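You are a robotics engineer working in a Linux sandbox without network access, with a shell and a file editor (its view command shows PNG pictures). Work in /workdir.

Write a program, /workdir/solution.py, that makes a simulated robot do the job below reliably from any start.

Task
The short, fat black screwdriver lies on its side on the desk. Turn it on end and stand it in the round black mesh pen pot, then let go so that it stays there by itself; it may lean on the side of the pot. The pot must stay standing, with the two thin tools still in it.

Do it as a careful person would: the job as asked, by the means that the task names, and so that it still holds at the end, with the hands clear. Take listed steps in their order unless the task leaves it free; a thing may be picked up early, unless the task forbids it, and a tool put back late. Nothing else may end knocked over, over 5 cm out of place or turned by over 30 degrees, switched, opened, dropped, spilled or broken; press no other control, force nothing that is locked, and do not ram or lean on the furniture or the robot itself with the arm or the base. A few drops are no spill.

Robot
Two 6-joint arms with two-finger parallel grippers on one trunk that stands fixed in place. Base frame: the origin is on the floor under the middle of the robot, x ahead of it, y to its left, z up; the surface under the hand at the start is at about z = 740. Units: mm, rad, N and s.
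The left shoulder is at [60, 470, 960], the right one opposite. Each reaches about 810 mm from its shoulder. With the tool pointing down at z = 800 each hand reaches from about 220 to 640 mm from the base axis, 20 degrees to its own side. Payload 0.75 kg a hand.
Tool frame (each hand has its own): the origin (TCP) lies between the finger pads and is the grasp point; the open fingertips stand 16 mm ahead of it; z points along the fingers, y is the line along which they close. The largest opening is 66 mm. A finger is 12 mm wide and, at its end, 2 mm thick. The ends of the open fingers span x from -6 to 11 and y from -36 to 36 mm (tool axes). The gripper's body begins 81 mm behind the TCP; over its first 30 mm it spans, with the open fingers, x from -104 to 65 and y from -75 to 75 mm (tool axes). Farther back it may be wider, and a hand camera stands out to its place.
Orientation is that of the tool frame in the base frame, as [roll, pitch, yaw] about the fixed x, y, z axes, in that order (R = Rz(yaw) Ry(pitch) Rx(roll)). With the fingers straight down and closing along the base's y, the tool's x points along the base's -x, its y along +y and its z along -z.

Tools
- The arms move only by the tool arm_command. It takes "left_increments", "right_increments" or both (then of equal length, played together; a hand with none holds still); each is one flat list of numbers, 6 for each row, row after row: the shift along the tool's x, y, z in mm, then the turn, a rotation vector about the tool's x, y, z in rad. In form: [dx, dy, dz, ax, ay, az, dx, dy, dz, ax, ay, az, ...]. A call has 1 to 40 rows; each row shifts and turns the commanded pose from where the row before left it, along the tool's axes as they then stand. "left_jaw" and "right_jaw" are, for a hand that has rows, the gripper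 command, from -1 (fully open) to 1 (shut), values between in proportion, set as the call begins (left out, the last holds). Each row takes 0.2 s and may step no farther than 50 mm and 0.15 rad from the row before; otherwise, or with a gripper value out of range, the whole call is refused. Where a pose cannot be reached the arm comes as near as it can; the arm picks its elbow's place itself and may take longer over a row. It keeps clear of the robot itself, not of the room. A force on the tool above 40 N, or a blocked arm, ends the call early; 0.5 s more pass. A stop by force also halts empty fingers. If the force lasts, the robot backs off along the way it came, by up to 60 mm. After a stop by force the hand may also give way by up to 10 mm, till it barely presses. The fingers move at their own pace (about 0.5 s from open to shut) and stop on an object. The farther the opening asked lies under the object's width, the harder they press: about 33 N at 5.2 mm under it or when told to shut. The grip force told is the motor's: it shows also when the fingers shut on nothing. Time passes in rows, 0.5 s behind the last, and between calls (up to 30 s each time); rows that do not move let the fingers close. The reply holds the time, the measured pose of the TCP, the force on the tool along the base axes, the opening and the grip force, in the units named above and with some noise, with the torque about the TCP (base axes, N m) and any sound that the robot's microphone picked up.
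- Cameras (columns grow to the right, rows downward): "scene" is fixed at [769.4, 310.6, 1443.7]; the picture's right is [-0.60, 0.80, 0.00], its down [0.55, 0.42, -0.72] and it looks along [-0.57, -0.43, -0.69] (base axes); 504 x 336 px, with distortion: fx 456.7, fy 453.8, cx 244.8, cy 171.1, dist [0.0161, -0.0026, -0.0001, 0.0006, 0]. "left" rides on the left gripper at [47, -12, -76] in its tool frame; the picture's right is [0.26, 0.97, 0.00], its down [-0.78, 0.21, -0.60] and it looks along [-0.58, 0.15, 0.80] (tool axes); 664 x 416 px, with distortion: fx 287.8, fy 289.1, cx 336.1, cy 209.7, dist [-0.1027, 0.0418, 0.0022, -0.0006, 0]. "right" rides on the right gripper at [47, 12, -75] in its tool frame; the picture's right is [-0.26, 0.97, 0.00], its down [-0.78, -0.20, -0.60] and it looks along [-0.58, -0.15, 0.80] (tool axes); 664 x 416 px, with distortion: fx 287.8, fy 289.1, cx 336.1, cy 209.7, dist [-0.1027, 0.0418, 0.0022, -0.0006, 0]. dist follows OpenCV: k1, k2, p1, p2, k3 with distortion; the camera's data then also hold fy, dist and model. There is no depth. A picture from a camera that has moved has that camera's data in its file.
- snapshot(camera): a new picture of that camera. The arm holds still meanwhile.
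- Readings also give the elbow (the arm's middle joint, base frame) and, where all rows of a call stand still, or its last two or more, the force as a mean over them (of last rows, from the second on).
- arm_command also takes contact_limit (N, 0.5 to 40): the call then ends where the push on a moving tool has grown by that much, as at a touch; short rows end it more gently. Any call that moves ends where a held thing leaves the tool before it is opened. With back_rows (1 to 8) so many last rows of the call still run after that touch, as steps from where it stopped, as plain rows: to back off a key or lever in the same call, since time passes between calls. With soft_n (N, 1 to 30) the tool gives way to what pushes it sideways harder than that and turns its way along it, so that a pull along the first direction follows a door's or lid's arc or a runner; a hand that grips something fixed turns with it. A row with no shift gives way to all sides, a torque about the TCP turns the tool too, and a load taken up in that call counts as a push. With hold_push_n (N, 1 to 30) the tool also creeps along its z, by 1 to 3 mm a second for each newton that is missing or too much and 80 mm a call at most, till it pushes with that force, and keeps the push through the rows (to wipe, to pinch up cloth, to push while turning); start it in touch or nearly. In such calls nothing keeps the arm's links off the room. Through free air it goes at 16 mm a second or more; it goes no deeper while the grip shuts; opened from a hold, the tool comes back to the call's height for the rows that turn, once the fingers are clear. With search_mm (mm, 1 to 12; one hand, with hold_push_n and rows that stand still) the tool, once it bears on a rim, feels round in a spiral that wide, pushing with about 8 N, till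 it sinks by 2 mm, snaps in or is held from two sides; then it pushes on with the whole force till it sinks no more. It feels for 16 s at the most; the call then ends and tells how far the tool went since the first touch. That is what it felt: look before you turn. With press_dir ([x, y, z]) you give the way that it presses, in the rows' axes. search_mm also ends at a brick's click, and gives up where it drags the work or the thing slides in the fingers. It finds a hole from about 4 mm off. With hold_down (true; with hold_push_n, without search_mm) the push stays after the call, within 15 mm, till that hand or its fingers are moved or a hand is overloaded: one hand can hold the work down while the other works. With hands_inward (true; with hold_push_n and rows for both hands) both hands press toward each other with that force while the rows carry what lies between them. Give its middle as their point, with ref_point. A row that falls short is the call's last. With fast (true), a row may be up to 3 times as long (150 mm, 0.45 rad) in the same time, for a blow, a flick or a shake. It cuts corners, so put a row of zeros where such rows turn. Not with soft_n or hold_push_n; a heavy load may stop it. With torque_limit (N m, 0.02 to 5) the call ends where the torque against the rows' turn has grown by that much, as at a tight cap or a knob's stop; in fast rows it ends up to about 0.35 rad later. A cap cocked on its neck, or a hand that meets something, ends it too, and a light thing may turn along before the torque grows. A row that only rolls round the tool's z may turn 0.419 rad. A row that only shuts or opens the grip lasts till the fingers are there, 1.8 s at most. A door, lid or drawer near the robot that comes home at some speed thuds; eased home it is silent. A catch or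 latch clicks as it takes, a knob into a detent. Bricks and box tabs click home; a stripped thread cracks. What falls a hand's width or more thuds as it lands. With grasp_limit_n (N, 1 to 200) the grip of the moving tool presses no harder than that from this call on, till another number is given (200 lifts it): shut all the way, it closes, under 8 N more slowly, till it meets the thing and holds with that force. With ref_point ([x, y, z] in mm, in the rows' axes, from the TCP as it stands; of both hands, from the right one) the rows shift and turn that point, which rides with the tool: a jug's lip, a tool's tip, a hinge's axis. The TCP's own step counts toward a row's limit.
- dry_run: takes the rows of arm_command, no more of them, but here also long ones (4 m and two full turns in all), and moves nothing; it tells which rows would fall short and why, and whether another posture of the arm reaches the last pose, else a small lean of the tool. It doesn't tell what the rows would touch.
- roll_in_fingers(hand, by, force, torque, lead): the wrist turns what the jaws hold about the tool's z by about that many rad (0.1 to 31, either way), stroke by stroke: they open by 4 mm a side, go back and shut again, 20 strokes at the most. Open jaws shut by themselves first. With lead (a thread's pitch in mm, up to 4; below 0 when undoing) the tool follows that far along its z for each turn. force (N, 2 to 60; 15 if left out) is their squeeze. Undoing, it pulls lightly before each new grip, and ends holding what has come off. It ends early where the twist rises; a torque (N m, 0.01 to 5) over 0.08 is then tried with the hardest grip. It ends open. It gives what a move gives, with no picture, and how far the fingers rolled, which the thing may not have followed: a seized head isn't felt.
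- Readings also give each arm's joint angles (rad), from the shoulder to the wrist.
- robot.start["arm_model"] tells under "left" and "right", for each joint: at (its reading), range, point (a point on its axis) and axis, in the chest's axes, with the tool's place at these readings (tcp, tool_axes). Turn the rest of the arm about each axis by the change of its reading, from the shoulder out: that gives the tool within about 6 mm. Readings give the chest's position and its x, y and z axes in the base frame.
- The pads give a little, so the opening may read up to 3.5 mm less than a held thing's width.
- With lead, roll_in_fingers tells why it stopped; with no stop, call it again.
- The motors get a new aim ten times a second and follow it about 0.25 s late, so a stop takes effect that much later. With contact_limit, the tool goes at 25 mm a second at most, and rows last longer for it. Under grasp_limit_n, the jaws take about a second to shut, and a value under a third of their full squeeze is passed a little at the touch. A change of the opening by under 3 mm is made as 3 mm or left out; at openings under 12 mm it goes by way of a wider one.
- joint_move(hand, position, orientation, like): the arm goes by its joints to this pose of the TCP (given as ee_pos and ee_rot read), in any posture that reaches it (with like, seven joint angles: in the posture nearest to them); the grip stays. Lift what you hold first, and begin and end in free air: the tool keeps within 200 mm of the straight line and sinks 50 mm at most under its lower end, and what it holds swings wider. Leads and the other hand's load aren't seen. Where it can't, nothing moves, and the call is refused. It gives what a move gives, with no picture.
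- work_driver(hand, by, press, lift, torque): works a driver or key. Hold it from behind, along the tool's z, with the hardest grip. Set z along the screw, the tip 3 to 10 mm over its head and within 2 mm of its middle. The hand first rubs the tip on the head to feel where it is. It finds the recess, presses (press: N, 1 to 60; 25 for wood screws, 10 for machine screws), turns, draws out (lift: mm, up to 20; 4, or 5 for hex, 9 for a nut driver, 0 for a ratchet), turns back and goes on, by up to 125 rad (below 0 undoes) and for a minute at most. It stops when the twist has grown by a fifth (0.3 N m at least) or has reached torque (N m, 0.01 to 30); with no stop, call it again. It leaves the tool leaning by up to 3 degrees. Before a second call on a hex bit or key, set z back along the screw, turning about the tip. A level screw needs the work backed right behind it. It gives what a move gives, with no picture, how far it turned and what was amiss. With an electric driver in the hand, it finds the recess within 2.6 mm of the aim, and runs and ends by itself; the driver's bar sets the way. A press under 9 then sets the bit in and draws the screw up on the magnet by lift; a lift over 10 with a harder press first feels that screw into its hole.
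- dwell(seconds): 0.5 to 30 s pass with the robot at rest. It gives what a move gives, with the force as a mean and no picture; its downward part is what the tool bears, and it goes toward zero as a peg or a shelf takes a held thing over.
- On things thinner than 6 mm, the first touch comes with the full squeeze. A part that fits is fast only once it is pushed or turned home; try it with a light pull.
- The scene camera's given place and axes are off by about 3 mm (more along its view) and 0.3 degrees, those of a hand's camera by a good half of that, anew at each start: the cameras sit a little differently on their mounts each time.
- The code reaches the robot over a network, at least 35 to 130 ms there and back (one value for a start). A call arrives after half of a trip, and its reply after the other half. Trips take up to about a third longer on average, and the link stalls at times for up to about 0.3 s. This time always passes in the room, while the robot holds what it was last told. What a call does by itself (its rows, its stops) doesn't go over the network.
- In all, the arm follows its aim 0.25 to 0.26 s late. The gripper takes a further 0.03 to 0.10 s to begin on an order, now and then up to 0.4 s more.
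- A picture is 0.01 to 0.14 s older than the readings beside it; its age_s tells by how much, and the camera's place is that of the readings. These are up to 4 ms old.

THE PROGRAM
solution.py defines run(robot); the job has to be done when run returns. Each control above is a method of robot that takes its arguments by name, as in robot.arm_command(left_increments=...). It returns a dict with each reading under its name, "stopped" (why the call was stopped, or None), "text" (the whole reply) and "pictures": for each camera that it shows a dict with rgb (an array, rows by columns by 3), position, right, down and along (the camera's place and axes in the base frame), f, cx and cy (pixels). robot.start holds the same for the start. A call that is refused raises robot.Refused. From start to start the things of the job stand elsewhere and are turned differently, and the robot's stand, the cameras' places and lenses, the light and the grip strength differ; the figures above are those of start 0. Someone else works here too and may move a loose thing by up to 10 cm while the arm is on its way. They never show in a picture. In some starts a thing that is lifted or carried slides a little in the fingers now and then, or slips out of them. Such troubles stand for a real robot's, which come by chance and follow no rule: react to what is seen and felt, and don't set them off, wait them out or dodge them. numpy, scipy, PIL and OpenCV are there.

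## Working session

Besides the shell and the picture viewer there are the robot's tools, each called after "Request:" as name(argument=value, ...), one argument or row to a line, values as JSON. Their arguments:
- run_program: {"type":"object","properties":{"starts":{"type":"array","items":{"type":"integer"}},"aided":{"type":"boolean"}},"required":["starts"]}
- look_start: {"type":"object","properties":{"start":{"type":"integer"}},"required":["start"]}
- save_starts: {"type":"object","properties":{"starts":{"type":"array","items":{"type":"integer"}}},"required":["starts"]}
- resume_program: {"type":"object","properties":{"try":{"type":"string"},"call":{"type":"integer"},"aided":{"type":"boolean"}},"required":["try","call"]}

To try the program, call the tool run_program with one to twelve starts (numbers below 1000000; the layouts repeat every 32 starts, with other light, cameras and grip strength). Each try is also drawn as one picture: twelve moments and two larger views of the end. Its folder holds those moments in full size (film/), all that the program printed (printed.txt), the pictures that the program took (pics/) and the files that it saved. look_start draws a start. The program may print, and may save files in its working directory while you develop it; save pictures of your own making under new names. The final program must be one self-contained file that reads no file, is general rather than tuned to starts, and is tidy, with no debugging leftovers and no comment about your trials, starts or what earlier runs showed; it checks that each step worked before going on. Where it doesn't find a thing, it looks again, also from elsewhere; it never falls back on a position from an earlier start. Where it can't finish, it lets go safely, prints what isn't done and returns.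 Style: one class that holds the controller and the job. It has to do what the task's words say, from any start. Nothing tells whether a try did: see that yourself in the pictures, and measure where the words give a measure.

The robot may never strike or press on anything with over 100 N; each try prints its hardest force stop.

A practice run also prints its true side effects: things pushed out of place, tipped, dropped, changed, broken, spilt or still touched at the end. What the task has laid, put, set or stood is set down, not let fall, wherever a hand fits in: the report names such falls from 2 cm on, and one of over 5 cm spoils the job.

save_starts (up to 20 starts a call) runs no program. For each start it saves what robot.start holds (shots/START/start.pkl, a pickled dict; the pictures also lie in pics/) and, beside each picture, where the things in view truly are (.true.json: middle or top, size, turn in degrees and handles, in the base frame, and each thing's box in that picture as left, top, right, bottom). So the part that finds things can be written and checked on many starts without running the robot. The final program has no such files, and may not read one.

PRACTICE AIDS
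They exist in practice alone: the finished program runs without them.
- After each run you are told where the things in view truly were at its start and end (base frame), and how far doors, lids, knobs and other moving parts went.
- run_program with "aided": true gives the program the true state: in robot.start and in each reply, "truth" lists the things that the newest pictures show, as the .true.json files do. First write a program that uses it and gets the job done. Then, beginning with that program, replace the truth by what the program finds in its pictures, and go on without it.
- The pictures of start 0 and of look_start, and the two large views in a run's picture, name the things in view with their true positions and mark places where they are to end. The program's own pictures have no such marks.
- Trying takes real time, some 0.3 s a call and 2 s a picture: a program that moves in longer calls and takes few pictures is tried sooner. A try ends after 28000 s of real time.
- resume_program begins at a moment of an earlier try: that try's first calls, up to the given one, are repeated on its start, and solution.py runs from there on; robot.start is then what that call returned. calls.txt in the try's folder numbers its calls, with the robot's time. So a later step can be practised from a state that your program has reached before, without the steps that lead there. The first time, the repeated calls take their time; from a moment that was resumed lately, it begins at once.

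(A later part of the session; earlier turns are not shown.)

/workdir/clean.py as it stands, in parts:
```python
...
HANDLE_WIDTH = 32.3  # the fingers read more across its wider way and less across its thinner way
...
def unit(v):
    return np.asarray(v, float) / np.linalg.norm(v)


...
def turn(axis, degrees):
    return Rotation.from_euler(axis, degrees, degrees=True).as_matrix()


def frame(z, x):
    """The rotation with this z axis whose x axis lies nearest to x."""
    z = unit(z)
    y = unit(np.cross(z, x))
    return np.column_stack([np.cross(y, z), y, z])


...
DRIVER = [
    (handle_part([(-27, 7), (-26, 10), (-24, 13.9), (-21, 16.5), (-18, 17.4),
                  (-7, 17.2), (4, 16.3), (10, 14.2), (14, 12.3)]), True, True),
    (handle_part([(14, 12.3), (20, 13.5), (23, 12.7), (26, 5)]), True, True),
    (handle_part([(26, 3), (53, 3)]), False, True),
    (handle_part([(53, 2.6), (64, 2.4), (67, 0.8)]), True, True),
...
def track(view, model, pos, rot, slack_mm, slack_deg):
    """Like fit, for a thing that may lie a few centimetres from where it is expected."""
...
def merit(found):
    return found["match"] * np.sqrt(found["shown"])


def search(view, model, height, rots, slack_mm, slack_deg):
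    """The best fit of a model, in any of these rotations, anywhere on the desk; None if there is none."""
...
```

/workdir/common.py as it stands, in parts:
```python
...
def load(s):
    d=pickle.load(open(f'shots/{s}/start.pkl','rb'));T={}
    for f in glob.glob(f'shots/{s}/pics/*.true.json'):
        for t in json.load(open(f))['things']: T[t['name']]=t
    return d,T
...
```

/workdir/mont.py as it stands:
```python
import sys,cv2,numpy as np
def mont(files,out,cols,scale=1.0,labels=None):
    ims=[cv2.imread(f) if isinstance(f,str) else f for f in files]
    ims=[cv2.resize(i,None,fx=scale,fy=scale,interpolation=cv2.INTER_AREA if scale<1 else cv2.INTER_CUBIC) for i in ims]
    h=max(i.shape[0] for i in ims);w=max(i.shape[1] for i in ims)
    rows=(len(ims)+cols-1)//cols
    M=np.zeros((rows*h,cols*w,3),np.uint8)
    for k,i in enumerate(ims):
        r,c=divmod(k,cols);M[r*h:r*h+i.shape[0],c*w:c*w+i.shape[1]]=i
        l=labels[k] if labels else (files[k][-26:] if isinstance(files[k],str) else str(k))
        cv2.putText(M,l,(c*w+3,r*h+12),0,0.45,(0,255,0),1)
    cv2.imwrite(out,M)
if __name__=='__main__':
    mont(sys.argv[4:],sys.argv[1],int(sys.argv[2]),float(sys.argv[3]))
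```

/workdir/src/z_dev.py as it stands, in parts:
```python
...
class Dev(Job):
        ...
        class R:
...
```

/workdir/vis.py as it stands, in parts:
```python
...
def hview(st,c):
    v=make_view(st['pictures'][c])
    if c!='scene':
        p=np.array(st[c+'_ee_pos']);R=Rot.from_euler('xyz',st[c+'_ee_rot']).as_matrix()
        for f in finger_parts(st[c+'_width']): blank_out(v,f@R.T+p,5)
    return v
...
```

```bash
cd /workdir && sed -n '331,$p' src/d_job.py
```

```text
        pos, rot = min(plans, key=lambda plan: plan[0])[1]
        self.travel(hand, (pos + 35 * UP, rot))
        self.move(hand, (pos + 12 * UP, rot), pace=8.0)
        self.lower(-UP, 12.0, 5.0)
        self.release(60.0)

    def carrying_pose(self, pos, yaw, dip):
        """The holding hand's pose that has the handle at pos and the tip toward yaw, dipping by dip degrees."""
        axis = self.in_hand["rot"][:, 0]
        upper_side = np.cross(axis, [0, 1, 0]) * (1 if axis[0] < 0 else -1)
        rot = turn("z", yaw) @ turn("y", dip) @ frame(upper_side, axis).T
        return pos - rot @ self.in_hand["pos"], rot

    def lower(self, way, gap, push, twist=0.0):
        """Set the screwdriver down over a gap: lower it until the soft arm trails its aim by push mm,
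        then take that push off. Held up on the way, it is turned by twist degrees, four times at most."""
        hand, step = self.holder, 4.0
        pos, rot = self.pose(hand)
        middle = self.held_driver()["pos"]
        sent, gone, turns = 0.0, 0.0, 0
        while gone < gap + 18.0 and sent - gone < push:
            spin = Rotation.from_rotvec(-np.radians(turns * twist) * way).as_matrix()
            goal = middle + (gone + step) * way + spin @ (pos - middle), spin @ rot
            self.follow(hand, line(self.shoulder[hand], self.pose(hand), goal, 8.0))
            self.feel_hold()
            gain = (self.held_driver()["pos"] - middle) @ way - gone
            sent, gone = sent + step, gone + gain
            if gain < 0.6 * step and gone < gap - 4.0 and turns < 4:
                turns += 1
        pos, rot = self.pose(hand)
        self.follow(hand, [(pos - max(sent - gone - 7.0, 1.0) * way, rot)])

    def release(self, opening):
        hand = self.holder
        self.jaws(hand, opening)
        self.holder = None
        self.shift(hand, 70 * UP, pace=8.0)

    # Handing over

    def plan_handover(self):
        """The right hand's pose for offering the butt, tip slanting down, over bare desk."""
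        plans = []
        for x, y, z, toward, dip in itertools.product(range(300, 421, 40), range(-180, 61, 40), (840, 900),
                                                      (-110, -90, -70), (60, 70)):
            pos = np.array([x, y, z], float)
            offer = self.carrying_pose(pos, toward, dip)
            take = end_on_pose({"pos": pos, "rot": turn("z", toward) @ turn("y", dip)}, -offer[1][:, 1])
            poses = [("right", offer), ("right", backed_off(offer, 70)), ("left", take), ("left", backed_off(take, 70))]
            if all(self.reaches(*pose) for pose in poses):
                room = min(self.clearance(*pose) for pose in poses)
                bend = min(joints_for(self.shoulder[hand], *pose)[0][4] for hand, pose in poses)
                stretch = max(self.span(*pose) for pose in poses) - EASY_SPAN + 20
                backdrop = pos + 70 * offer[1][:, 1] + 40 * heading(toward)
                plans.append((2 * max(35 - room, 0) + 60 * max(0.7 - bend, 0) + max(stretch, 0) + 0.2 * z
                              + 100 * self.clutter(pos, 110) + 100 * self.clutter(backdrop, 70)
                              + 0.5 * max(130 - np.linalg.norm((backdrop - self.pot)[:2]), 0), offer))
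        if not plans:
            raise RuntimeError("the hands have no place to meet")
        return min(plans, key=lambda plan: plan[0])[1]

    def hand_over(self):
        """The left hand takes the butt, its fingers crosswise between those of the right."""
        offer = self.plan_handover()
        if self.pose("right")[0][2] < offer[0][2] - 20:
            level = np.append(offer[0][:2], self.pose("right")[0][2]), frame(-UP, offer[1][:, 0]) @ turn("y", -10)
            if self.clearance("right", level) > 20 and self.reaches("right", level):
                self.travel("right", level)
        self.travel("right", offer)
        self.check_hold()
        self.jaws("left", 54.0)
        expected = self.held_driver()
        giver_pos, giver_rot = self.pose("right")
        side, axis = -giver_rot[:, 1], expected["rot"][:, 0]
        model = DRIVER + [((corners @ giver_rot.T + giver_pos - expected["pos"]) @ expected["rot"], False, True)
                          for corners in finger_parts(self.state["right_width"])]
        pos, rot = end_on_pose(expected, side)
        self.travel("left", (pos - 130 * axis + 30 * side, rot))
        driver = expected
        for back, aside, slack in ((60, 35, 12), (34, 12, 6), (30, 0, 4), (0, 0, 3)):
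            pos, rot = end_on_pose(driver, side)
            self.move("left", (pos - back * driver["rot"][:, 0] + aside * side, rot), pace=6 + back / 4, within=2.5)
            self.feel_hold()
            driver = track(self.look("left"), model, driver["pos"], driver["rot"], slack, slack / 2)
            if merit(driver) < 0.35:
                raise RuntimeError("the left hand does not see the offered handle")
        if np.linalg.norm(end_on_pose(driver, side)[0] - self.pose("left")[0]) > 3.0:
            self.move("left", end_on_pose(driver, side), pace=4.0, within=2.5)
        self.jaws("left", 0.0)
        if not self.grips("left"):
            raise RuntimeError("the left hand missed the handle")
        self.jaws("right", 60.0)
        self.note_hold("left", driver)
        self.square_up()
        self.shift("right", -75 * giver_rot[:, 2])
        self.check_hold()
        self.shift("right", np.array([0.0, -70.0, 20.0]), pace=25.0)
        self.park("right")

    # Standing it in the pot

    def upright_pose(self, tip, toward, up=UP):
        """The left hand's pose that holds the screwdriver on end, with its tip here and the camera toward a bearing."""
        axis = self.in_hand["rot"][:, 0]
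        rot = frame(-up, heading(toward)) @ frame(axis, [1, 0, 0]).T
        return tip - rot @ (self.in_hand["pos"] + TIP_X * axis), rot

    def tip(self):
        driver = self.held_driver()
        return driver["pos"] + TIP_X * driver["rot"][:, 0]

    def survey_pot(self):
        """Look into the pot from beside it.

        Gives the pot, the camera's bearing that keeps the fingers off the thin tools,
        and the sense of turning that rolls their tops toward their feet.
        """
        self.spot_pot("scene", self.look("scene"))
        toward = bearing(self.shoulder["left"] - self.pot)
        aside = 45 * heading(toward) + 80 * heading(toward + 90)
        self.travel("left", self.upright_pose(self.pot + aside + (TOOLS_ABOVE_MOUTH + 18) * UP, toward))
        view = self.check_hold()
        pot = self.spot_pot("left", view)
        if pot is None:
            raise RuntimeError("the left hand does not see the pot")
        foot, top = find_red_tool(view, pot) or (toward + 140, toward)
        spin = np.copysign(1.0, np.sin(np.radians(foot - top)))
        return pot, toward + (top + 20 * spin - toward + 90) % 180 - 90 - 25 * spin, spin

    def tip_over_floor(self, pot):
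        return (self.tip() - pot["pos"]) @ pot["rot"][:, 2] + POT_DEPTH

    def stand_in_pot(self):
        """Lower the screwdriver down the pot's axis, steering by the hand's camera, and let go on the floor."""
        pot, toward, spin = self.survey_pot()
        self.maybe_in_pot = True
        for height, slack in ((TOOLS_ABOVE_MOUTH + 12, 8), (-5, 5), (-30, 4), (-66, None)):
            up = pot["rot"][:, 2]
            self.move("left", self.upright_pose(pot["pos"] + height * up, toward, up), pace=8.0, within=2.5)
            if slack is not None:
                pot = track(self.check_hold(), POT, pot["pos"], pot["rot"], slack, [1.5, 1.5, 0.1])
                if merit(pot) < 0.35:
                    raise RuntimeError("the pot is not under the screwdriver")
        # The handle wedges between the crossed tools; turning it rolls them aside.
        self.lower(-up, self.tip_over_floor(pot), 14.0, 10.0 * spin)
        if self.tip_over_floor(pot) > (10.0 if self.jams < 1 else 32.0):
            self.jams += 1
            raise RuntimeError("the screwdriver does not reach the pot's floor")
        self.release(self.state["left_width"] + 9.0)

    def stands_in_pot(self):
        """Look, from several sides if need be, whether the pot is upright with the screwdriver in it."""
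        self.jaws("left", FULL_OPENING)
        self.spot_pot("scene", self.look("scene"))
        for swing in (0, -70, 60):
            toward = heading(bearing(self.shoulder["left"] - self.pot) + swing)
            self.travel("left", (self.pot + 85 * toward + 70 * UP, frame(-UP, toward)))
            view = self.look("left")
            pot = self.spot_pot("left", view)
            if pot is not None and handle_in_pot(view, pot):
                return True
        return False

    # The whole job

    def recover(self):
        """After a setback: feel who holds the screwdriver, and draw the hands back."""
        self.state = self.robot.dwell(seconds=1.0)
        if self.holder is not None and not self.grips(self.holder):
            self.holder = None
        for hand in ("left", "right"):
            if hand != self.holder:
                if self.state[hand + "_grip_force"] > 5.0:
                    self.jaws(hand, 44.0)
                if self.pose(hand)[0][2] < 960:
                    self.shift(hand, -60 * self.pose(hand)[1][:, 2], pace=12.0)
        if self.held_end_on():
            self.shift("left", max(MOUTH_Z + TOOLS_ABOVE_MOUTH + 15 - self.tip()[2], 0.0) * UP, pace=8.0)
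        self.park("right" if self.holder == "left" else "left")

    def advance(self):
        """Take the next step. Tells whether the job is done."""
        if self.held_end_on():
            self.stand_in_pot()
        elif self.butt_on_offer():
            self.hand_over()
        elif self.holder is not None:
            self.lay_down()
        elif self.maybe_in_pot and self.stands_in_pot():
            self.park("left")
            return True
        else:
            self.maybe_in_pot = False
            self.pick_up()
        return False

    def give_up(self):
        print("Not done: the screwdriver is not seen to stand in the pot.")
        try:
            self.recover()
            if self.holder is not None:
                self.lay_down()
            for hand in ("left", "right"):
                self.park(hand)
        except (RuntimeError, self.robot.Refused) as setback:
            print("The hands could not be drawn clear:", setback)

    def run(self):
        setbacks, shaken = 0, False
        for _ in range(MAX_STEPS):
            try:
                if shaken:
                    self.recover()
                    shaken = False
                if self.advance():
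                    print("Done: the screwdriver stands in the pot.")
                    return
            except (RuntimeError, LookupError, self.robot.Refused) as setback:
                print("Setback:", setback)
                setbacks, shaken = setbacks + 1, True
                if setbacks == MAX_SETBACKS or isinstance(setback, LookupError):
                    break
        self.give_up()


def run(robot):
    Job(robot).run()
```

```bash
cd /workdir && ./lg 13 26 | head -90; cat vis.py common.py; ls runs | tail -12
```

```text
 [0] TRUE drv [300.6 -195.3 756] tilt 0 pot [380 100] 0
 #0 search spot_pot scene[0] pot [384.4 98.1 838.4] az -35 el 89 m 0.78 s 1.00 
 #1 search spot_driver scene[0] drv [305.1 -194 755.4] az 138 el -6 m 0.98 s 1.00 
PLAN ('right' (6 0 0))
 travel l t3.8 10 [287.3 328.4 1030.2] err [-2.7 -0.5 0.2] 0.5 F [9.9 -6.9 4.0] w 66.1
 jaws right 60.0 60.0 0.1
 travel r t10.1 21 [308.7 -195.1 903.1] err [1 1.3 -0.4] 0.4 F [2.2 1.4 6.3] w 60.0
 [1] TRUE drv [300.6 -195.3 756] tilt 0 pot [380 100] 0
 #2 search spot_driver right[1] drv [306 -186.2 747.4] az 139 el -7 m 0.91 s 1.00 
 [2] TRUE drv [300.6 -195.3 756] tilt 0 pot [380 100] 0
 #3 search spot_pot scene[2] pot [384.4 98.1 838.3] az -35 el 89 m 0.77 s 1.00 
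 move r t12.7 5 [305.8 -187.2 816.5] err [-0.2 -1.1 1.8] 0.2 F [3.0 2.0 6.0] w 60.0
 [3] TRUE drv [300.6 -195.3 756] tilt 0 pot [380 100] 0
 #4 track pick_up right[3] drv [301.7 -186.1 748.2] az 139 el -7 m 0.96 s 1.00 d [-4.3 0.1 0.9]
 move r t14.2 3 [302.2 -185.3 782.7] err [1.6 -0.2 -0.6] 0.3 F [3.5 3.1 6.5] w 60.0
 [4] TRUE drv [300.6 -195.3 756] tilt 0 pot [380 100] 0
 #5 track pick_up right[4] drv [300.1 -186 748.8] az 139 el -7 m 0.98 s 1.00 d [-1.6 0.1 0.5]
 move r t16.0 5 [297.7 -184.2 756.1] err [-0.4 0 0.6] 0.2 F [2.2 2.3 8.8] w 59.7
 [5] TRUE drv [300.6 -195.3 756] tilt 0 pot [380 100] 0
 #6 track pick_up right[5] drv [298.6 -185.8 748.7] az 139 el -7 m 0.72 s 1.00 d [-1.5 0.2 -0.1]
 jaws right 0.0 32.5 29.0
 hold right [1.1 1.3 7.2] [-89.3 -0.1 0.7]
 move r t19.3 5 [294.2 -186.8 795.5] err [-3.8 -3.2 -5.2] 1.4 F [-0.8 -2.4 -11.3] w 32.5
 [6] TRUE drv [296.6 -196.3 796] tilt 2 pot [380 100] 0
 #7 track check_hold right[6] drv [295.6 -187.5 789.3] az 141 el -7 m 0.99 s 0.73 d [0.1 0.6 0.8]
 travel r t27.3 32 [301.4 -65.8 796.8] err [1.4 1.3 1.3] 0.6 F [-9.2 -18.5 0.9] w 32.5
 travel r t31.9 20 [301.5 -66.6 840.2] err [1.5 0.5 -1.3] 0.6 F [10.0 7.1 -12.5] w 34.2
 [7] TRUE drv [313.9 -58.9 846.4] tilt 126 pot [380 100] 0
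 #8 track check_hold right[7] drv [298.4 -64 832.8] az -104 el -69 m 0.46 s 0.74 d [-3.2 -4.5 -5.9]
 jaws left 54.0 53.9 0.0
 travel l t37.2 15 [273.2 -8.6 972.5] err [1.5 -1.7 -6.7] 1.3 F [-5.0 14.9 -1.6] w 53.9
 move l t38.1 1 [272.2 -7.3 975.6] err [0.5 -0.4 -3.6] 0.1 F [5.1 -17.0 1.4] w 53.9
 move l t39.5 4 [266.6 -30.7 917.8] err [0.1 0.7 4.1] 0.3 F [-2.4 6.7 1.8] w 53.9
 move l t40.4 1 [266.8 -32.8 914.1] err [0.3 -1.4 0.4] 0.3 F [1.4 -1.6 6.2] w 53.9
 [8] TRUE drv [312.9 -59.7 847.4] tilt 126 pot [380 100] 0
 #9 track hand_over left[8] drv [301.3 -64.7 836.7] az -90 el -70 m 0.40 s 1.00 d [-0.1 -5 -2]
 move l t41.8 3 [290.6 -46 885] err [1.4 0.4 -2.6] 0.3 F [-6.5 16.2 -0.4] w 53.9
 move l t42.6 1 [291.5 -46.5 885.3] err [2.3 -0.1 -2.3] 0.3 F [7.4 -15.9 -4.5] w 53.9
 move l t43.5 1 [288.2 -44.6 886] err [-1 1.8 -1.6] 0.5 F [8.3 -17.9 -4.5] w 53.9
 [9] TRUE drv [312.9 -59.7 847.4] tilt 126 pot [380 100] 0
 #10 track hand_over left[9] drv [301.5 -63.8 835.8] az -91 el -70 m 0.33 s 1.00 d [0.2 0.8 -0.9]
Setback: the left hand does not see the offered handle
 move l t47.2 6 [269.8 -26.5 941.4] err [-2.3 -1.9 0.9] 0.5 F [6.4 -16.9 -2.0] w 53.9
 travel l t51.0 16 [288.8 327.7 1033.9] err [-1.2 -1.2 3.9] 1.5 F [9.2 -6.4 1.2] w 53.9
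 travel r t52.9 3 [299.3 -67.2 841.1] err [-0.7 -0.1 -0.4] 0.3 F [-9.1 -5.6 7.6] w 34.2
 [10] TRUE drv [311.9 -59.7 847.4] tilt 126 pot [380 100] 0
 #11 track check_hold right[10] drv [296.5 -64.5 833.7] az -99 el -72 m 0.45 s 0.73 d [-2.8 -4.4 -5.9]
 jaws left 54.0 53.9 0.2
 travel l t58.0 15 [267.8 -9.2 977.2] err [-1.6 -0.3 -3.5] 0.8 F [-4.9 13.7 -1.9] w 53.9
 move l t59.5 4 [266.3 -34.8 916.5] err [1.7 -2 1.6] 0.3 F [0.8 -1.5 5.2] w 53.9
 move l t60.3 1 [263.6 -33.9 912.6] err [-1 -1.1 -2.3] 0.5 F [5.4 -14.9 0.5] w 53.9
 move l t61.2 1 [264.9 -32.7 911.7] err [0.3 0.1 -3.2] 0.3 F [7.6 -17.7 -1.3] w 53.9
 [11] TRUE drv [312.9 -58.7 848.4] tilt 127 pot [380 100] 0
 #12 track hand_over left[11] drv [300.8 -64.4 838.1] az -90 el -70 m 0.38 s 1.00 d [1 -4.3 -1.7]
 move l t62.6 3 [289.2 -45.2 893.8] err [0.3 0.7 5] 0.1 F [-6.8 14.7 0.4] w 53.9
 move l t63.5 1 [289.9 -47.1 891.3] err [1 -1.2 2.5] 0.4 F [-0.3 2.8 4.7] w 53.9
 move l t64.3 1 [287.8 -45.6 887.9] err [-1.1 0.3 -0.9] 0.3 F [-0.8 0.4 2.8] w 53.9
 [12] TRUE drv [312.9 -58.7 848.2] tilt 127 pot [380 100] 0
 #13 track hand_over left[12] drv [301.4 -63.2 837.6] az -91 el -70 m 0.33 s 1.00 d [0.7 1.2 -0.5]
Setback: the left hand does not see the offered handle
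 move l t67.8 5 [271.6 -25.4 937.7] err [-1.3 0.2 -3.9] 0.6 F [6.6 -14.6 -3.4] w 53.9
 travel l t71.6 16 [289.1 329.6 1034.2] err [-0.9 0.7 4.2] 1.8 F [9.7 -7.4 2.0] w 53.9
 travel r t73.5 3 [299.9 -68 839.9] err [-0.1 -0.9 -1.6] 0.3 F [9.7 7.0 -14.0] w 34.2
 [13] TRUE drv [311.9 -59.9 846.4] tilt 126 pot [380 100] 0
 #14 track check_hold right[13] drv [296.5 -65.1 832.6] az -107 el -69 m 0.47 s 0.74 d [-3.4 -4.2 -5.8]
 jaws left 54.0 53.9 0.2
 travel l t78.6 15 [265.4 -11.3 971.8] err [-5 -1.9 -7.6] 1.2 F [-4.7 14.4 -1.7] w 53.9
 move l t79.5 1 [271.6 -9.7 975.9] err [1.2 -0.3 -3.5] 0.4 F [1.3 -5.1 -5.0] w 53.9
 move l t80.9 4 [268.5 -31.7 917.9] err [3.4 1.8 4.3] 0.2 F [0.7 1.6 5.0] w 53.9
 move l t81.8 1 [265.7 -33.3 913.9] err [0.6 0.2 0.3] 0.2 F [-1.0 5.8 4.4] w 53.9
 [14] TRUE drv [311.7 -60.7 847.2] tilt 126 pot [380 100] 0
 #15 track hand_over left[14] drv [296.1 -76.7 855.4] az -87 el -71 m 0.39 s 0.97 d [-3.7 -15.6 17]
 move l t83.2 3 [281.7 -60 907] err [-1.6 -0.7 0.5] 0.3 F [-6.6 16.6 -1.1] w 53.9
 [15] TRUE drv [311.7 -60.9 847.4] tilt 126 pot [380 100] 0
 #16 track hand_over left[15] drv [294.8 -76.8 856.6] az -87 el -71 m 0.42 s 1.00 d [-1.3 -0 1.2]
 move l t84.2 1 [292.8 -61.4 903.5] err [-1 -1.1 -0.3] 0.3 F [-6.5 13.6 1.5] w 53.9
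 [16] TRUE drv [311.7 -60.9 847.4] tilt 126 pot [380 100] 0
 #17 track hand_over left[16] drv [294.9 -76.1 857.5] az -86 el -71 m 0.52 s 1.00 d [0.2 0.7 0.9]
 move l t86.0 5 [295 -68.5 875.5] err [0.5 1 -0.8] 0.2 F [-5.7 16.4 1.3] w 53.9
 [17] TRUE drv [311.7 -60.9 847.4] tilt 126 pot [380 100] 0
 #18 track hand_over left[17] drv [294.2 -76.8 854.5] az -86 el -71 m 0.41 s 1.00 d [-0.8 -0.7 -3]
 jaws left 0.0 33.6 29.0
 EXTRA 89.0 {'stopped in row 1 (left hand)': 'the held thing left the tool; the commanded pose is now the measured one'}
Setback: the right arm stopped in row 1 (left hand): the held thing left the tool; the commanded pose is now the measured one
 jaws left 44.0 43.5 0.1
 move l t93.9 6 [278.4 -49.2 930.6] err [0.1 1.6 1] 0.2 F [6.8 -18.1 -3.0] w 43.5
 move r t95.8 6 [298.9 -124.2 861] err [-1 0.8 -2] 0.1 F [8.0 7.8 -11.5] w 60.3
 travel l t99.6 16 [287.5 328.1 1037] err [-2.5 -0.8 7] 2.2 F [9.9 -7.6 3.4] w 43.5
 move l t100.5 1 [289.9 330.2 1028.6] err [-0.1 1.3 -1.4] 0.6 F [-1.6 1.8 2.0] w 43.5
 [18] TRUE drv [242 -146 756.3] tilt 78 pot [380 100] 0
from common import *
from mont import mont
exec(open('src/a_geom.py').read()+open('src/b_vision.py').read())
def hview(st,c):
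    v=make_view(st['pictures'][c])
    if c!='scene':
        p=np.array(st[c+'_ee_pos']);R=Rot.from_euler('xyz',st[c+'_ee_rot']).as_matrix()
        for f in finger_parts(st[c+'_width']): blank_out(v,f@R.T+p,5)
    return v
def draw(v,items,size=330,crop=True):
    g=np.clip(v['warmth']*200+20,0,255).astype(np.uint8);im=np.dstack([g,g,g]);im[v['seen']==0,0]=110
    k=4;im=cv2.resize(im,None,fx=k,fy=k,interpolation=cv2.INTER_LINEAR);al=[]
    for m,f in items:
        P,N=outline(v,m,f['pos'],f['rot'],2.);uv=(project(v,P)+.5)*k-.5;al.append(uv)
    al=np.vstack(al);c=(al.min(0)+al.max(0))/2;w=int(min(np.ptp(al,axis=0).max()*1.35+20,2500))
    for u in al: cv2.circle(im,tuple(np.rint(u).astype(int).tolist()),max(1,w//280),(0,0,255),-1)
    return cv2.resize(cv2.getRectSubPix(im,(w,w),tuple(c.tolist())),(size,size),interpolation=cv2.INTER_AREA)
import pickle,json,glob,cv2,numpy as np
from scipy.spatial.transform import Rotation as Rot
np.set_printoptions(precision=2,suppress=True,linewidth=170)
def load(s):
    d=pickle.load(open(f'shots/{s}/start.pkl','rb'));T={}
    for f in glob.glob(f'shots/{s}/pics/*.true.json'):
        for t in json.load(open(f))['things']: T[t['name']]=t
    return d,T
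def proj(p,P):
    P=np.asarray(P,float);R=np.array([p['right'],p['down'],p['along']])
    q=(P-p['position'])@R.T;x=q[...,0]/q[...,2];y=q[...,1]/q[...,2]
    k1,k2,p1,p2,k3=p['dist'];r=x*x+y*y;g=1+k1*r+k2*r*r+k3*r**3
    return np.stack([p['f']*(x*g+2*p1*x*y+p2*(r+2*x*x))+p['cx'],p['fy']*(y*g+p1*(r+2*y*y)+2*p2*x*y)+p['cy']],-1)
def rect(p,P):
    uv=proj(p,P).astype(np.float32)
    return cv2.remap(p['rgb'][...,::-1].copy(),uv[...,0],uv[...,1],cv2.INTER_CUBIC)
012_start15
012_start16
012_start17
012_start18
013_start19
013_start20
013_start21
013_start22
013_start23
013_start24
013_start25
013_start26
```

```bash
cd /workdir && cat mont.py; cat > t20.py <<'E'
from vis import *
L=pickle.load(open('runs/013_start26/log.pkl','rb'))
ims=[L[i][1]['pictures'][L[i][0]]['rgb'][...,::-1] for i in (6,7,8,9)]
cv2.imwrite('m.png',np.vstack([np.hstack(ims[:2]),np.hstack(ims[2:])]))
for i in (5,6,7,8): 
    print([t for t in L[i][1]['truth'] if 'screw' in t['name']], L[i][1]['right_ee_pos'], L[i][1]['right_ee_rot'])
E
python3 t20.py; cat runs/013_start26/calls.txt | sed -n 10,24p | cut -c1-200
```

```text
import sys,cv2,numpy as np
def mont(files,out,cols,scale=1.0,labels=None):
    ims=[cv2.imread(f) if isinstance(f,str) else f for f in files]
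    ims=[cv2.resize(i,None,fx=scale,fy=scale,interpolation=cv2.INTER_AREA if scale<1 else cv2.INTER_CUBIC) for i in ims]
    h=max(i.shape[0] for i in ims);w=max(i.shape[1] for i in ims)
    rows=(len(ims)+cols-1)//cols
    M=np.zeros((rows*h,cols*w,3),np.uint8)
    for k,i in enumerate(ims):
        r,c=divmod(k,cols);M[r*h:r*h+i.shape[0],c*w:c*w+i.shape[1]]=i
        l=labels[k] if labels else (files[k][-26:] if isinstance(files[k],str) else str(k))
        cv2.putText(M,l,(c*w+3,r*h+12),0,0.45,(0,255,0),1)
    cv2.imwrite(out,M)
if __name__=='__main__':
    mont(sys.argv[4:],sys.argv[1],int(sys.argv[2]),float(sys.argv[3]))
[{'name': 'stubby screwdriver', 'centre': [285.0, -182.0, 756.0], 'size': [95.0, 36.0, 33.0], 'yaw': 139.0, 'tilt': 0, 'foot_top_z': [740.0, 773.0], 'handles': [[305.0, -199.0, 756.0]]}] [297.7, -184.2, 756.1] [3.142, -0.107, -0.714]
[{'name': 'stubby screwdriver', 'centre': [281.0, -183.0, 796.0], 'size': [95.0, 36.0, 33.0], 'yaw': 140.0, 'tilt': 2, 'foot_top_z': [779.0, 814.0], 'handles': [[301.0, -200.0, 796.0]]}] [294.2, -186.8, 795.5] [3.124, -0.103, -0.717]
[{'name': 'stubby screwdriver', 'centre': [317.0, -48.0, 830.0], 'size': [95.0, 36.0, 33.0], 'yaw': 75.0, 'tilt': 126, 'foot_top_z': [781.0, 879.0], 'handles': [[313.0, -62.0, 851.0]]}] [301.5, -66.6, 840.2] [3.138, -1.201, 1.569]
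[{'name': 'stubby screwdriver', 'centre': [316.0, -48.0, 831.0], 'size': [95.0, 36.0, 33.0], 'yaw': 75.0, 'tilt': 126, 'foot_top_z': [782.0, 880.0], 'handles': [[312.0, -63.0, 852.0]]}, {'name': "jeweller's screwdriver", 'centre': [576.0, -84.0, 746.0], 'size': [98.0, 8.0, 7.0], 'yaw': 93.0, 'tilt': 0, 'foot_top_z': [743.0, 750.0]}, {'name': "jeweller's screwdriver", 'centre': [600.0, -70.0, 746.0], 'size': [98.0, 8.0, 7.0], 'yaw': 97.0, 'tilt': 0, 'foot_top_z': [743.0, 750.0]}, {'name': "jeweller's screwdriver", 'centre': [628.0, -85.0, 746.0], 'size': [98.0, 8.0, 7.0], 'yaw': 91.0, 'tilt': 0, 'foot_top_z': [743.0, 750.0]}, {'name': "jeweller's screwdriver", 'centre': [651.0, -62.0, 746.0], 'size': [98.0, 8.0, 7.0], 'yaw': 98.0, 'tilt': 0, 'foot_top_z': [743.0, 750.0]}] [300.5, -67.1, 840.8] [3.138, -1.201, 1.565]
10 14.3 s snapshot
11 16.0 s arm_command
12 16.1 s snapshot
13 17.7 s arm_command
14 19.3 s arm_command
15 19.4 s snapshot
16 27.3 s arm_command
17 31.9 s arm_command
18 32.1 s snapshot
19 33.6 s arm_command
20 37.2 s arm_command
21 38.1 s arm_command
22 39.5 s arm_command
23 40.4 s arm_command
24 40.5 s snapshot
```

View /workdir/m.png

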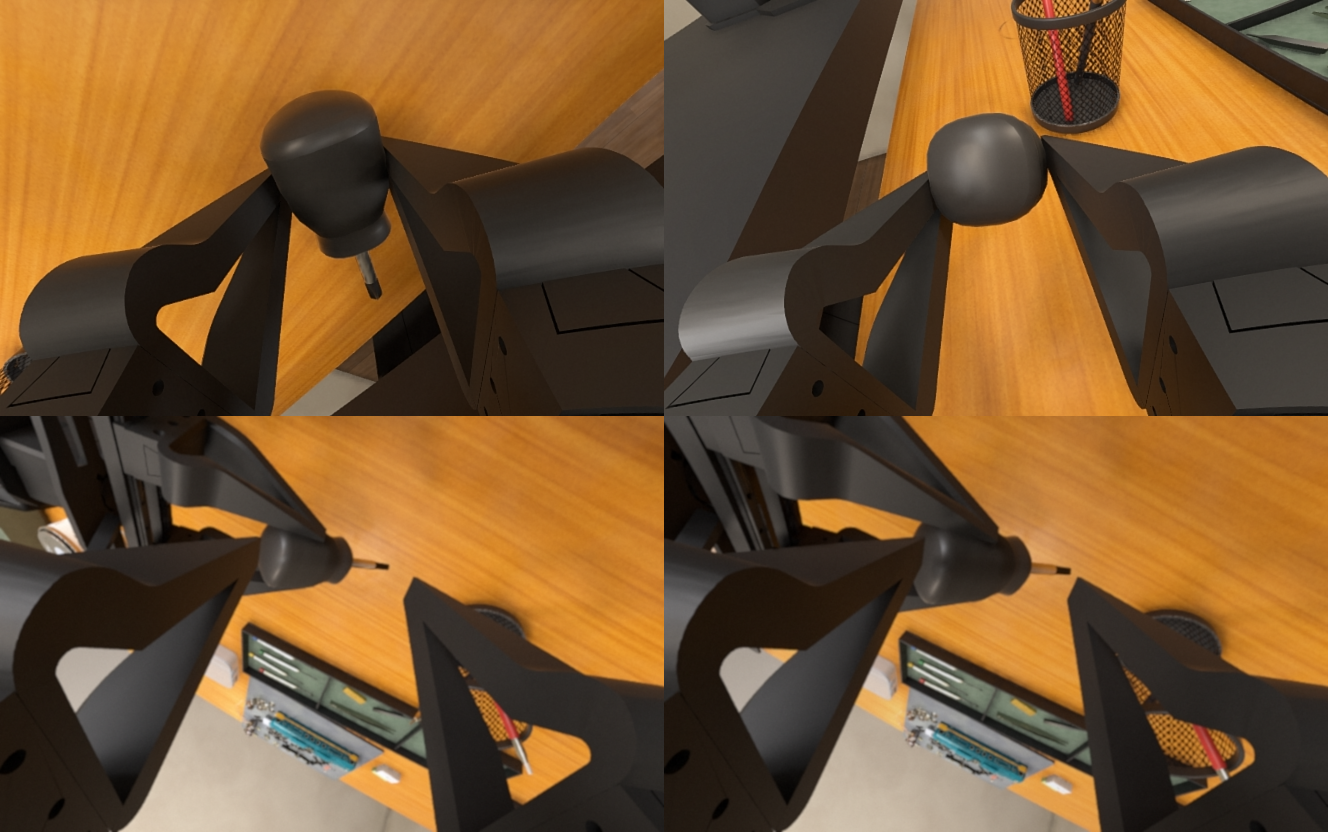

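```bash
cd /workdir && cat > t21.py <<'E'
import re,glob,numpy as np
for f in sorted(glob.glob('runs/01[123]_*/dev.txt')):
    out=[]
    for l in open(f):
        m=re.search(r'track (check_hold|hand_over) (\w)\w+\[(\d+)\].* m (\S+) s (\S+)',l)
        if m: out.append(('%s%d'%(m[2].upper() if m[1]=='check_hold' else 'h',round(100*float(m[4])*float(m[5])**.5))))
    print(f[5:16],' '.join(out))
E
python3 t21.py
```

```text
011_start10 R85 R55 h98 h95 h96 h80 L63 L71 L64 L64 L71
011_start13 R87 R85 h86 h82 h86 h79 L64 L59 L52 L47 L62
011_start14 R85 R53 h96 h93 h100 h91 L75 L64 L61 L73 L70
011_start4/ R77 R85 R69 h100 h100 h100 h97 L80 L67 L56 L56 L61
012_start14 R88 R84 R53 h96 h89 h98 h85 L74 L63 L78 L62 L65
012_start15 R78 R85 h100 h100 h100 h100 L74 L74 L66 L66 L61
012_start16 R85 R70 h91 h96 h96 h96 L80 L72 L74 L67 L66
012_start17 R84 R80 h96 h98 h98 h98 L77 L75 L76 L68 L63
012_start18 R86 R72 h100 h98 h100 h98 L77 L77 L77 L74 L65
013_start19 R85 R67 h100 h100 h100 h100 L79 L73 L71 L65 L62
013_start20 R82 R73 h100 h100 h100 h81 L57 L54 L70 L67 L70
013_start21 R85 R86 h100 h95 h95 h95 L70 L56 L67 L62 L59
013_start22 R85 R87 h86 h96 h98 h84 L65 L57 L70 L67 L65
013_start23 R84 R82 h100 h100 h100 h91 L80 L52 L73 L72 L67
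013_start24 R80 R87 h100 h100 h100 h85 L57 L63 L64 L64 L60
013_start25 R87 R80 h98 h96 h96 h98 L74 L64 L72 L67 L67
013_start26 R85 R40 h40 h33 R38 h38 h33 R40 h38 h42 h52 h41 R76 R76 h91 h96 h100 h94 L77 L59 L75 L73 L70
```

```bash
cd /workdir && cat > t22.py <<'E'
from vis import *
import re,time,sys
from multiprocessing import Pool
def one(f):
    L=pickle.load(open(f.replace('dev.txt','log.pkl'),'rb'));out=[]
    for l in open(f):
        m=re.search(r'track check_hold (\w+)\[(\d+)\] drv \[(.*?)\] az (\S+) el (\S+) m (\S+) s (\S+) d \[(.*?)\]',l)
        if not m: continue
        h=m[1];st=L[int(m[2])][1];v=hview(st,h)
        pos=np.array(m[3].split(),float)-np.array(m[8].split(),float);ax=turn('z',float(m[4]))@turn('y',-float(m[5]))[:,0]
        p=np.array(st[h+'_ee_pos']);R=Rot.from_euler('xyz',st[h+'_ee_rot']).as_matrix()
        a=unit(R.T@ax*[1,0,1]);pads=[0,1,0]
        rot=R@frame(pads if st[h+'_width']<HANDLE_WIDTH else np.cross(a,pads),a)
        t=time.time()
        mv=track(v,DRIVER,pos,rot,4,6)
        res=[]
        for sw in (-60,-45,-30,-15,15,30,45,60,75):
            S=R@turn('y',sw)@R.T;c=p+7*R[:,2]
            g=track(v,DRIVER,c+S@(pos-c),S@rot,4,6);a2=R.T@g['rot'][:,0]
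            res.append((merit(g),sw,np.degrees(np.arctan2(a2[2],-a2[0])-np.arctan2(a[2],-a[0])),R.T@(g['pos']-p)))
        b=max(res,key=lambda r:r[0])
        out.append('%s%d/%d@%d'%(h[0].upper(),100*merit(mv),100*b[0],b[2])+(str(b[3].round(0)) if b[0]>merit(mv)+.05 else ''))
    return f[5:16]+' '+' '.join(out)+' t%.1f'%(time.time()-t)
with Pool(4) as P:
    for r in P.map(one,sorted(glob.glob('runs/01[123]_*/dev.txt'))): print(r)
E
python3 t22.py
```

```text
011_start10 R84/84@0 R55/55@1 L62/69@-2[ 7. -3. 18.] L68/69@0 L61/66@-2 L64/65@-1 L69/71@0 t0.8
011_start13 R86/86@1 R83/79@6 L62/65@-3 L58/60@7 L52/51@-6 L44/49@-5 L59/55@7 t0.6
011_start14 R84/84@0 R53/52@1 L73/77@-1 L63/67@-1 L61/65@-2 L72/75@-1 L67/73@-2[ 7. -2. 17.] t1.0
011_start4/ R76/75@1 R84/83@1 R69/69@1 L79/77@0 L66/64@0 L56/56@0 L59/57@-1 L59/61@0 t0.9
012_start14 R87/83@7 R82/81@1 R49/50@0 L72/78@-3[ 5. -1. 19.] L66/66@-1 L74/67@-4 L66/63@-2 L64/62@-6 t0.3
012_start15 R77/79@1 R85/85@1 L72/72@-1 L73/76@-2 L70/67@-2 L61/64@-1 L60/58@-7 t0.3
012_start16 R85/84@1 R66/65@1 L77/80@-1 L71/71@0 L74/74@0 L67/68@2 L65/65@-1 t0.3
012_start17 R83/82@0 R79/78@0 L78/81@-1 L75/79@-1 L72/76@0 L68/67@-1 L62/61@-1 t0.3
012_start18 R86/85@0 R71/70@1 L77/79@-1 L75/76@-1 L71/71@-1 L71/70@0 L65/61@-3 t1.0
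013_start19 R84/84@0 R67/70@4 L78/78@0 L73/72@-1 L70/68@-1 L65/63@-1 L62/59@-2 t0.3
013_start20 R79/83@2 R72/71@2 L57/60@-2 L56/45@-7 L65/70@-3 L66/67@-2 L63/67@-2 t1.0
013_start21 R84/84@1 R84/84@1 L63/66@-1 L56/59@-1 L66/55@14 L61/58@-3 L58/52@-6 t0.6
013_start22 R83/82@1 R86/85@0 L63/67@-1 L56/44@-4 L69/71@-1 L65/67@-2 L62/65@-2 t0.3
013_start23 R83/83@1 R82/82@1 L79/78@0 L50/47@-2 L72/70@0 L74/70@-1 L64/66@-2 t0.3
013_start24 R77/76@1 R86/86@0 L57/62@-3 L62/65@-2 L61/62@-3 L60/63@-3 L57/63@-6[ 3. -2. 19.] t0.7
013_start25 R86/86@0 R78/77@0 L72/77@-2 L65/57@3 L70/66@0 L66/65@-2 L64/62@-3 t0.3
013_start26 R83/82@0 R40/80@48[-3. -2. 12.] R41/81@43[-3. -3. 12.] R40/81@45[-3. -3. 12.] R74/71@-7 R70/69@3 L77/81@-2 L57/62@-1 L75/80@-1 L73/74@2 L67/70@1 t0.6
```

```bash
cd /workdir && for f in runs/0{08,09,10,11,12,13}_*/dev.txt; do echo "$f $(grep -E "^PLAN|hold right" $f | tr -s ' ' | tr '\n' ' ' | sed 's/hold right//g; s/PLAN//g' | cut -c1-200)"; done
```

```text
runs/008_start1/dev.txt  ('right', (12, 0, 0), True)   [ 2.3 -1.5 4.8] [-82. -0.5 -8. ]  #7 track check_[6] drv [ 300.2 -201.8 797. ] az 105 el -4 m 1.00 s 0.74 d [-0.1 0.9 0.8]   [ 1.7 -0.1 3.8] [-81.6 -2.3 -8. ] 
runs/008_start11/dev.txt  ('right', (10, -24, 180), False)   [ 2.8 0.4 10.7] [85.7 -2.1 -3.8]  #7 track check_[6] drv [509.2 38.2 798.8] az 162 el -6 m 0.78 s 0.44 d [0.5 0.5 2.7]   [2. 1.6 8.5] [84.8 -2. -4.9] 
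runs/008_start2/dev.txt  ('right', (10, 0, 180), False) 
runs/009_start1/dev.txt  ('right', (12, 0, 0), True)  ('right', (6, 8, 0), True)   [2.5 0.4 5.8] [-87.5 -0.7 -2.4]  ('right', (6, 8, 0), True)   [ 2.6 -0.7 7.5] [-88.2 -0.2 -1.8]  #19 track check_[16] drv [ 262.4 -135.2 794.
runs/009_start11/dev.txt  ('right', (10, -24, 0), False)   [-0. 0.6 13.3] [-84.1 2.2 -5.5]  #7 track check_[6] drv [501.9 28. 796.7] az 163 el -5 m 0.95 s 0.79 d [ 0.2 -0.9 0.1]   [ 0.5 0.7 13. ] [-83.8 2.9 -5.5]  ('right', (
runs/009_start2/dev.txt  ('right', (10, 0, 180), False)   [ 4. -2.4 6.7] [86.8 -0.2 -3.2]  #7 track check_[6] drv [ 279.5 -120. 795.9] az -175 el -7 m 1.00 s 0.42 d [-0.5 0.3 1.1]   [4.3 0.3 5.6] [85.8 -3.2 -2.8]  ('right', 
runs/010_start0/dev.txt  ('right', (12, 0, 0))   [2.4 1.3 5.1] [-83. -0. -7.]  #7 track check_[6] drv [ 333.3 -137.5 793.5] az 15 el -5 m 1.00 s 0.75 d [-0. -0.2 0.8]   [ 2.6 -0.2 4.3] [-82.3 2.8 -7.2]  #8 track check_[7] dr
runs/010_start3/dev.txt  ('right', (0, -16, 0))  ('right', (-10, -24, 0))  ('right', (-10, -24, 0))  ('right', (-10, -24, 0))  ('right', (-10, -24, 0))  ('right', (-10, -24, 0))   [ 4.2 0.4 10.8] [-72.1 3.3 17.6]  #47 track 
runs/010_start4/dev.txt  ('right', (6, 0, 0))   [ 4. -0. 5.8] [-88.5 0.3 -1.5]  ('right', (6, 0, 0))   [2.6 2. 6. ] [-88.5 0.3 -1.5]  #14 track check_[12] drv [ 312.7 -197.6 801. ] az -107 el -5 m 1.00 s 0.74 d [-0.4 -0.6 1.
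runs/010_start6/dev.txt  ('right', (12, 0, 0))   [2.7 2.3 7. ] [-82.5 -0.1 -7.5]  #7 track check_[6] drv [ 409.5 -234.6 791.2] az 166 el -4 m 1.00 s 0.73 d [-0.4 -1.1 0.4]   [2.7 1.1 6.6] [-82.1 1.2 -7.8]  #8 track check_[7]
runs/010_start7/dev.txt  ('right', (12, 0, 0))   [ 0.4 -1.1 5.2] [-84. -0.2 -6. ]  #7 track check_[6] drv [ 335.2 -201. 798.4] az 99 el -7 m 0.96 s 0.74 d [ 0.5 -0.5 1.3]   [ 1.2 -0.4 4.1] [-84.2 -0.4 -5.8]  #8 track check_[
runs/010_start8/dev.txt  ('right', (6, 8, 0))   [ 2.5 -0.3 7.2] [-88.6 -0.7 -1.2]  ('right', (0, 0, 0))  ('right', (12, 0, 0))   [ 1.7 -0.7 4.7] [-82.9 0. -7.1]  ('right', (12, 0, 0))   [ 2.1 -1.6 4.3] [-82.7 -0. -7.3]  #26 
runs/011_start10/dev.txt  ('right', (12, 0, 0))   [2.5 0.2 4.3] [-85.1 -0.4 -4.9]  #12 track check_[10] drv [337.6 -91.9 796.4] az 147 el -7 m 0.99 s 0.74 d [0.4 1.7 1. ]   [ 2.1 -1.7 3.2] [-85. 1.4 -4.9]  #13 track check_[11
runs/011_start13/dev.txt  ('right', (20, 8, 0))   [-0.1 0.9 9.8] [-76.8 -0.7 -13.2]  #12 track check_[10] drv [330.5 1.2 796.2] az -130 el -6 m 1.00 s 0.76 d [ 0.4 -1.1 0.9]   [-0.4 1.1 9. ] [-76.6 -1.5 -13.3]  #13 track chec
runs/011_start14/dev.txt  ('right', (12, -8, 0))   [ 1.2 -1.2 9. ] [-84.7 1. -5.2]  #12 track check_[10] drv [326.2 54.1 798.8] az -115 el -7 m 0.99 s 0.73 d [-0. 0.2 2.2]   [ 1.8 -0.4 6.9] [-86. 0.1 -4. ]  #13 track check_[1
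runs/011_start4/dev.txt  ('right', (6, 0, 0))  ('right', (6, -8, 0))   [1.9 0.7 7.3] [-88.8 0.8 -0.9]  #18 track check_[15] drv [ 272.2 -161.4 800.7] az -109 el -5 m 0.88 s 0.76 d [-0. -0.3 0.2]  ('right', (12, 0, 0))   [2.2
runs/012_start14/dev.txt  ('right', (12, -8, 0))  ('right', (28, -16, 0))   [-1.5 -0.1 11.1] [-68.3 2. -21.6]  #13 track check_[11] drv [302.7 115.5 798.5] az -115 el -7 m 1.00 s 0.77 d [ 0. -0.1 1.1]  ('right', (12, 0, 0))  
runs/012_start15/dev.txt  ('right', (12, 0, 0))   [ 0.4 -0.5 5.5] [-84.7 0.2 -5.3]  #7 track check_[6] drv [ 379.7 -178.8 794.2] az -100 el -8 m 0.91 s 0.73 d [0.3 0.3 0.7]  #8 track check_[7] drv [343.5 -99.8 840. ] az -68 e
runs/012_start16/dev.txt  ('right', (12, 0, 0))  ('right', (12, 0, 0))   [1.8 0.6 6.1] [-83.9 0.1 -6.1]  #12 track check_[10] drv [ 341.2 -266.1 792.3] az 58 el -6 m 1.00 s 0.73 d [-0.6 -0.2 0.7]  #13 track check_[11] drv [30
runs/012_start17/dev.txt  ('right', (12, 0, 0))   [-0.7 1.8 4.6] [-86.2 0. -3.8]  #7 track check_[6] drv [ 366.9 -195.7 795.5] az 21 el -10 m 1.00 s 0.71 d [ 0.6 -0.5 0.7]   [-1. -0.7 3.9] [-85.2 3.4 -3.4]  #8 track check_[7]
runs/012_start18/dev.txt  ('right', (12, -8, 0))   [ 0.8 -0.2 7.1] [-83.4 0.7 -6.6]  #7 track check_[6] drv [447.1 -50.8 801.1] az -145 el -7 m 1.00 s 0.74 d [-1.1 1.2 0.8]   [ 0.7 -1.6 6.4] [-83.4 2.6 -6. ]  #8 track check_[
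runs/013_start19/dev.txt  ('right', (12, 0, 0))   [1. 1.1 5.1] [-85.8 0. -4.2]  #7 track check_[6] drv [484.3 -76.1 801.5] az -166 el -8 m 0.99 s 0.74 d [0.8 0.4 1.1]   [ 2.1 -0.2 4.2] [-85.5 1.4 -4.2]  #8 track check_[7] drv
runs/013_start20/dev.txt  ('right', (0, 0, 0))   [3.4 0.3 6.9] [-87. 0.2 3. ]  #7 track check_[6] drv [272.8 4.6 793.6] az 111 el -2 m 0.97 s 0.72 d [-1.7 -0.3 0.7]   [3.1 1.7 6.2] [-87.9 -1.1 1.7]  #8 track check_[7] drv [29
runs/013_start21/dev.txt  ('right', (12, 8, 0))   [0.1 1.5 7.6] [-84.8 -1.2 -5.1]  #7 track check_[6] drv [ 494.1 -106.2 802.3] az -148 el -8 m 0.98 s 0.75 d [0.3 0.1 0.6]   [0.5 0.1 7. ] [-85.1 1.4 -4.7]  #8 track check_[7] 
runs/013_start22/dev.txt  ('right', (12, -8, 0))   [-0.9 -0.8 9.7] [-82.4 0.5 -7.6]  #7 track check_[6] drv [335.5 -85.3 786.8] az -122 el -4 m 0.98 s 0.76 d [-0.8 1. 0.9]  #8 track check_[7] drv [419. -62. 842.] az -69 el -6
runs/013_start23/dev.txt  ('right', (12, 0, 0))  ('right', (12, 0, 0))   [ 1.7 -0.4 4.6] [-85.1 0.1 -4.9]  ('right', (12, 0, 0))   [-0.2 -0.4 4.9] [-85.5 -0. -4.5]  #19 track check_[16] drv [ 318.9 -183.4 801.1] az 91 el -8 m
runs/013_start24/dev.txt  ('right', (6, 0, 0))   [2.9 0.2 3.9] [-88.1 -0.3 -1.8]  #7 track check_[6] drv [ 310.9 -153.5 793.3] az 141 el -4 m 0.92 s 0.75 d [0.8 0.7 0.6]  #8 track check_[7] drv [300.4 -98.5 840.4] az -68 el -
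runs/013_start25/dev.txt  ('right', (12, 8, 0))   [ 1.7 -2.7 8.2] [-83.4 -1. -6.5]  #7 track check_[6] drv [ 450.4 -173.3 792.3] az -143 el -5 m 0.99 s 0.77 d [-0.3 0.7 0.2]   [ 1.9 -0.7 7.9] [-83.1 -2.4 -6.5]  #8 track check
runs/013_start26/dev.txt  ('right', (6, 0, 0))   [1.1 1.3 7.2] [-89.3 -0.1 0.7]  #7 track check_[6] drv [ 295.6 -187.5 789.3] az 141 el -7 m 0.99 s 0.73 d [0.1 0.6 0.8]  #8 track check_[7] drv [298.4 -64. 832.8] az -104 el -6
```

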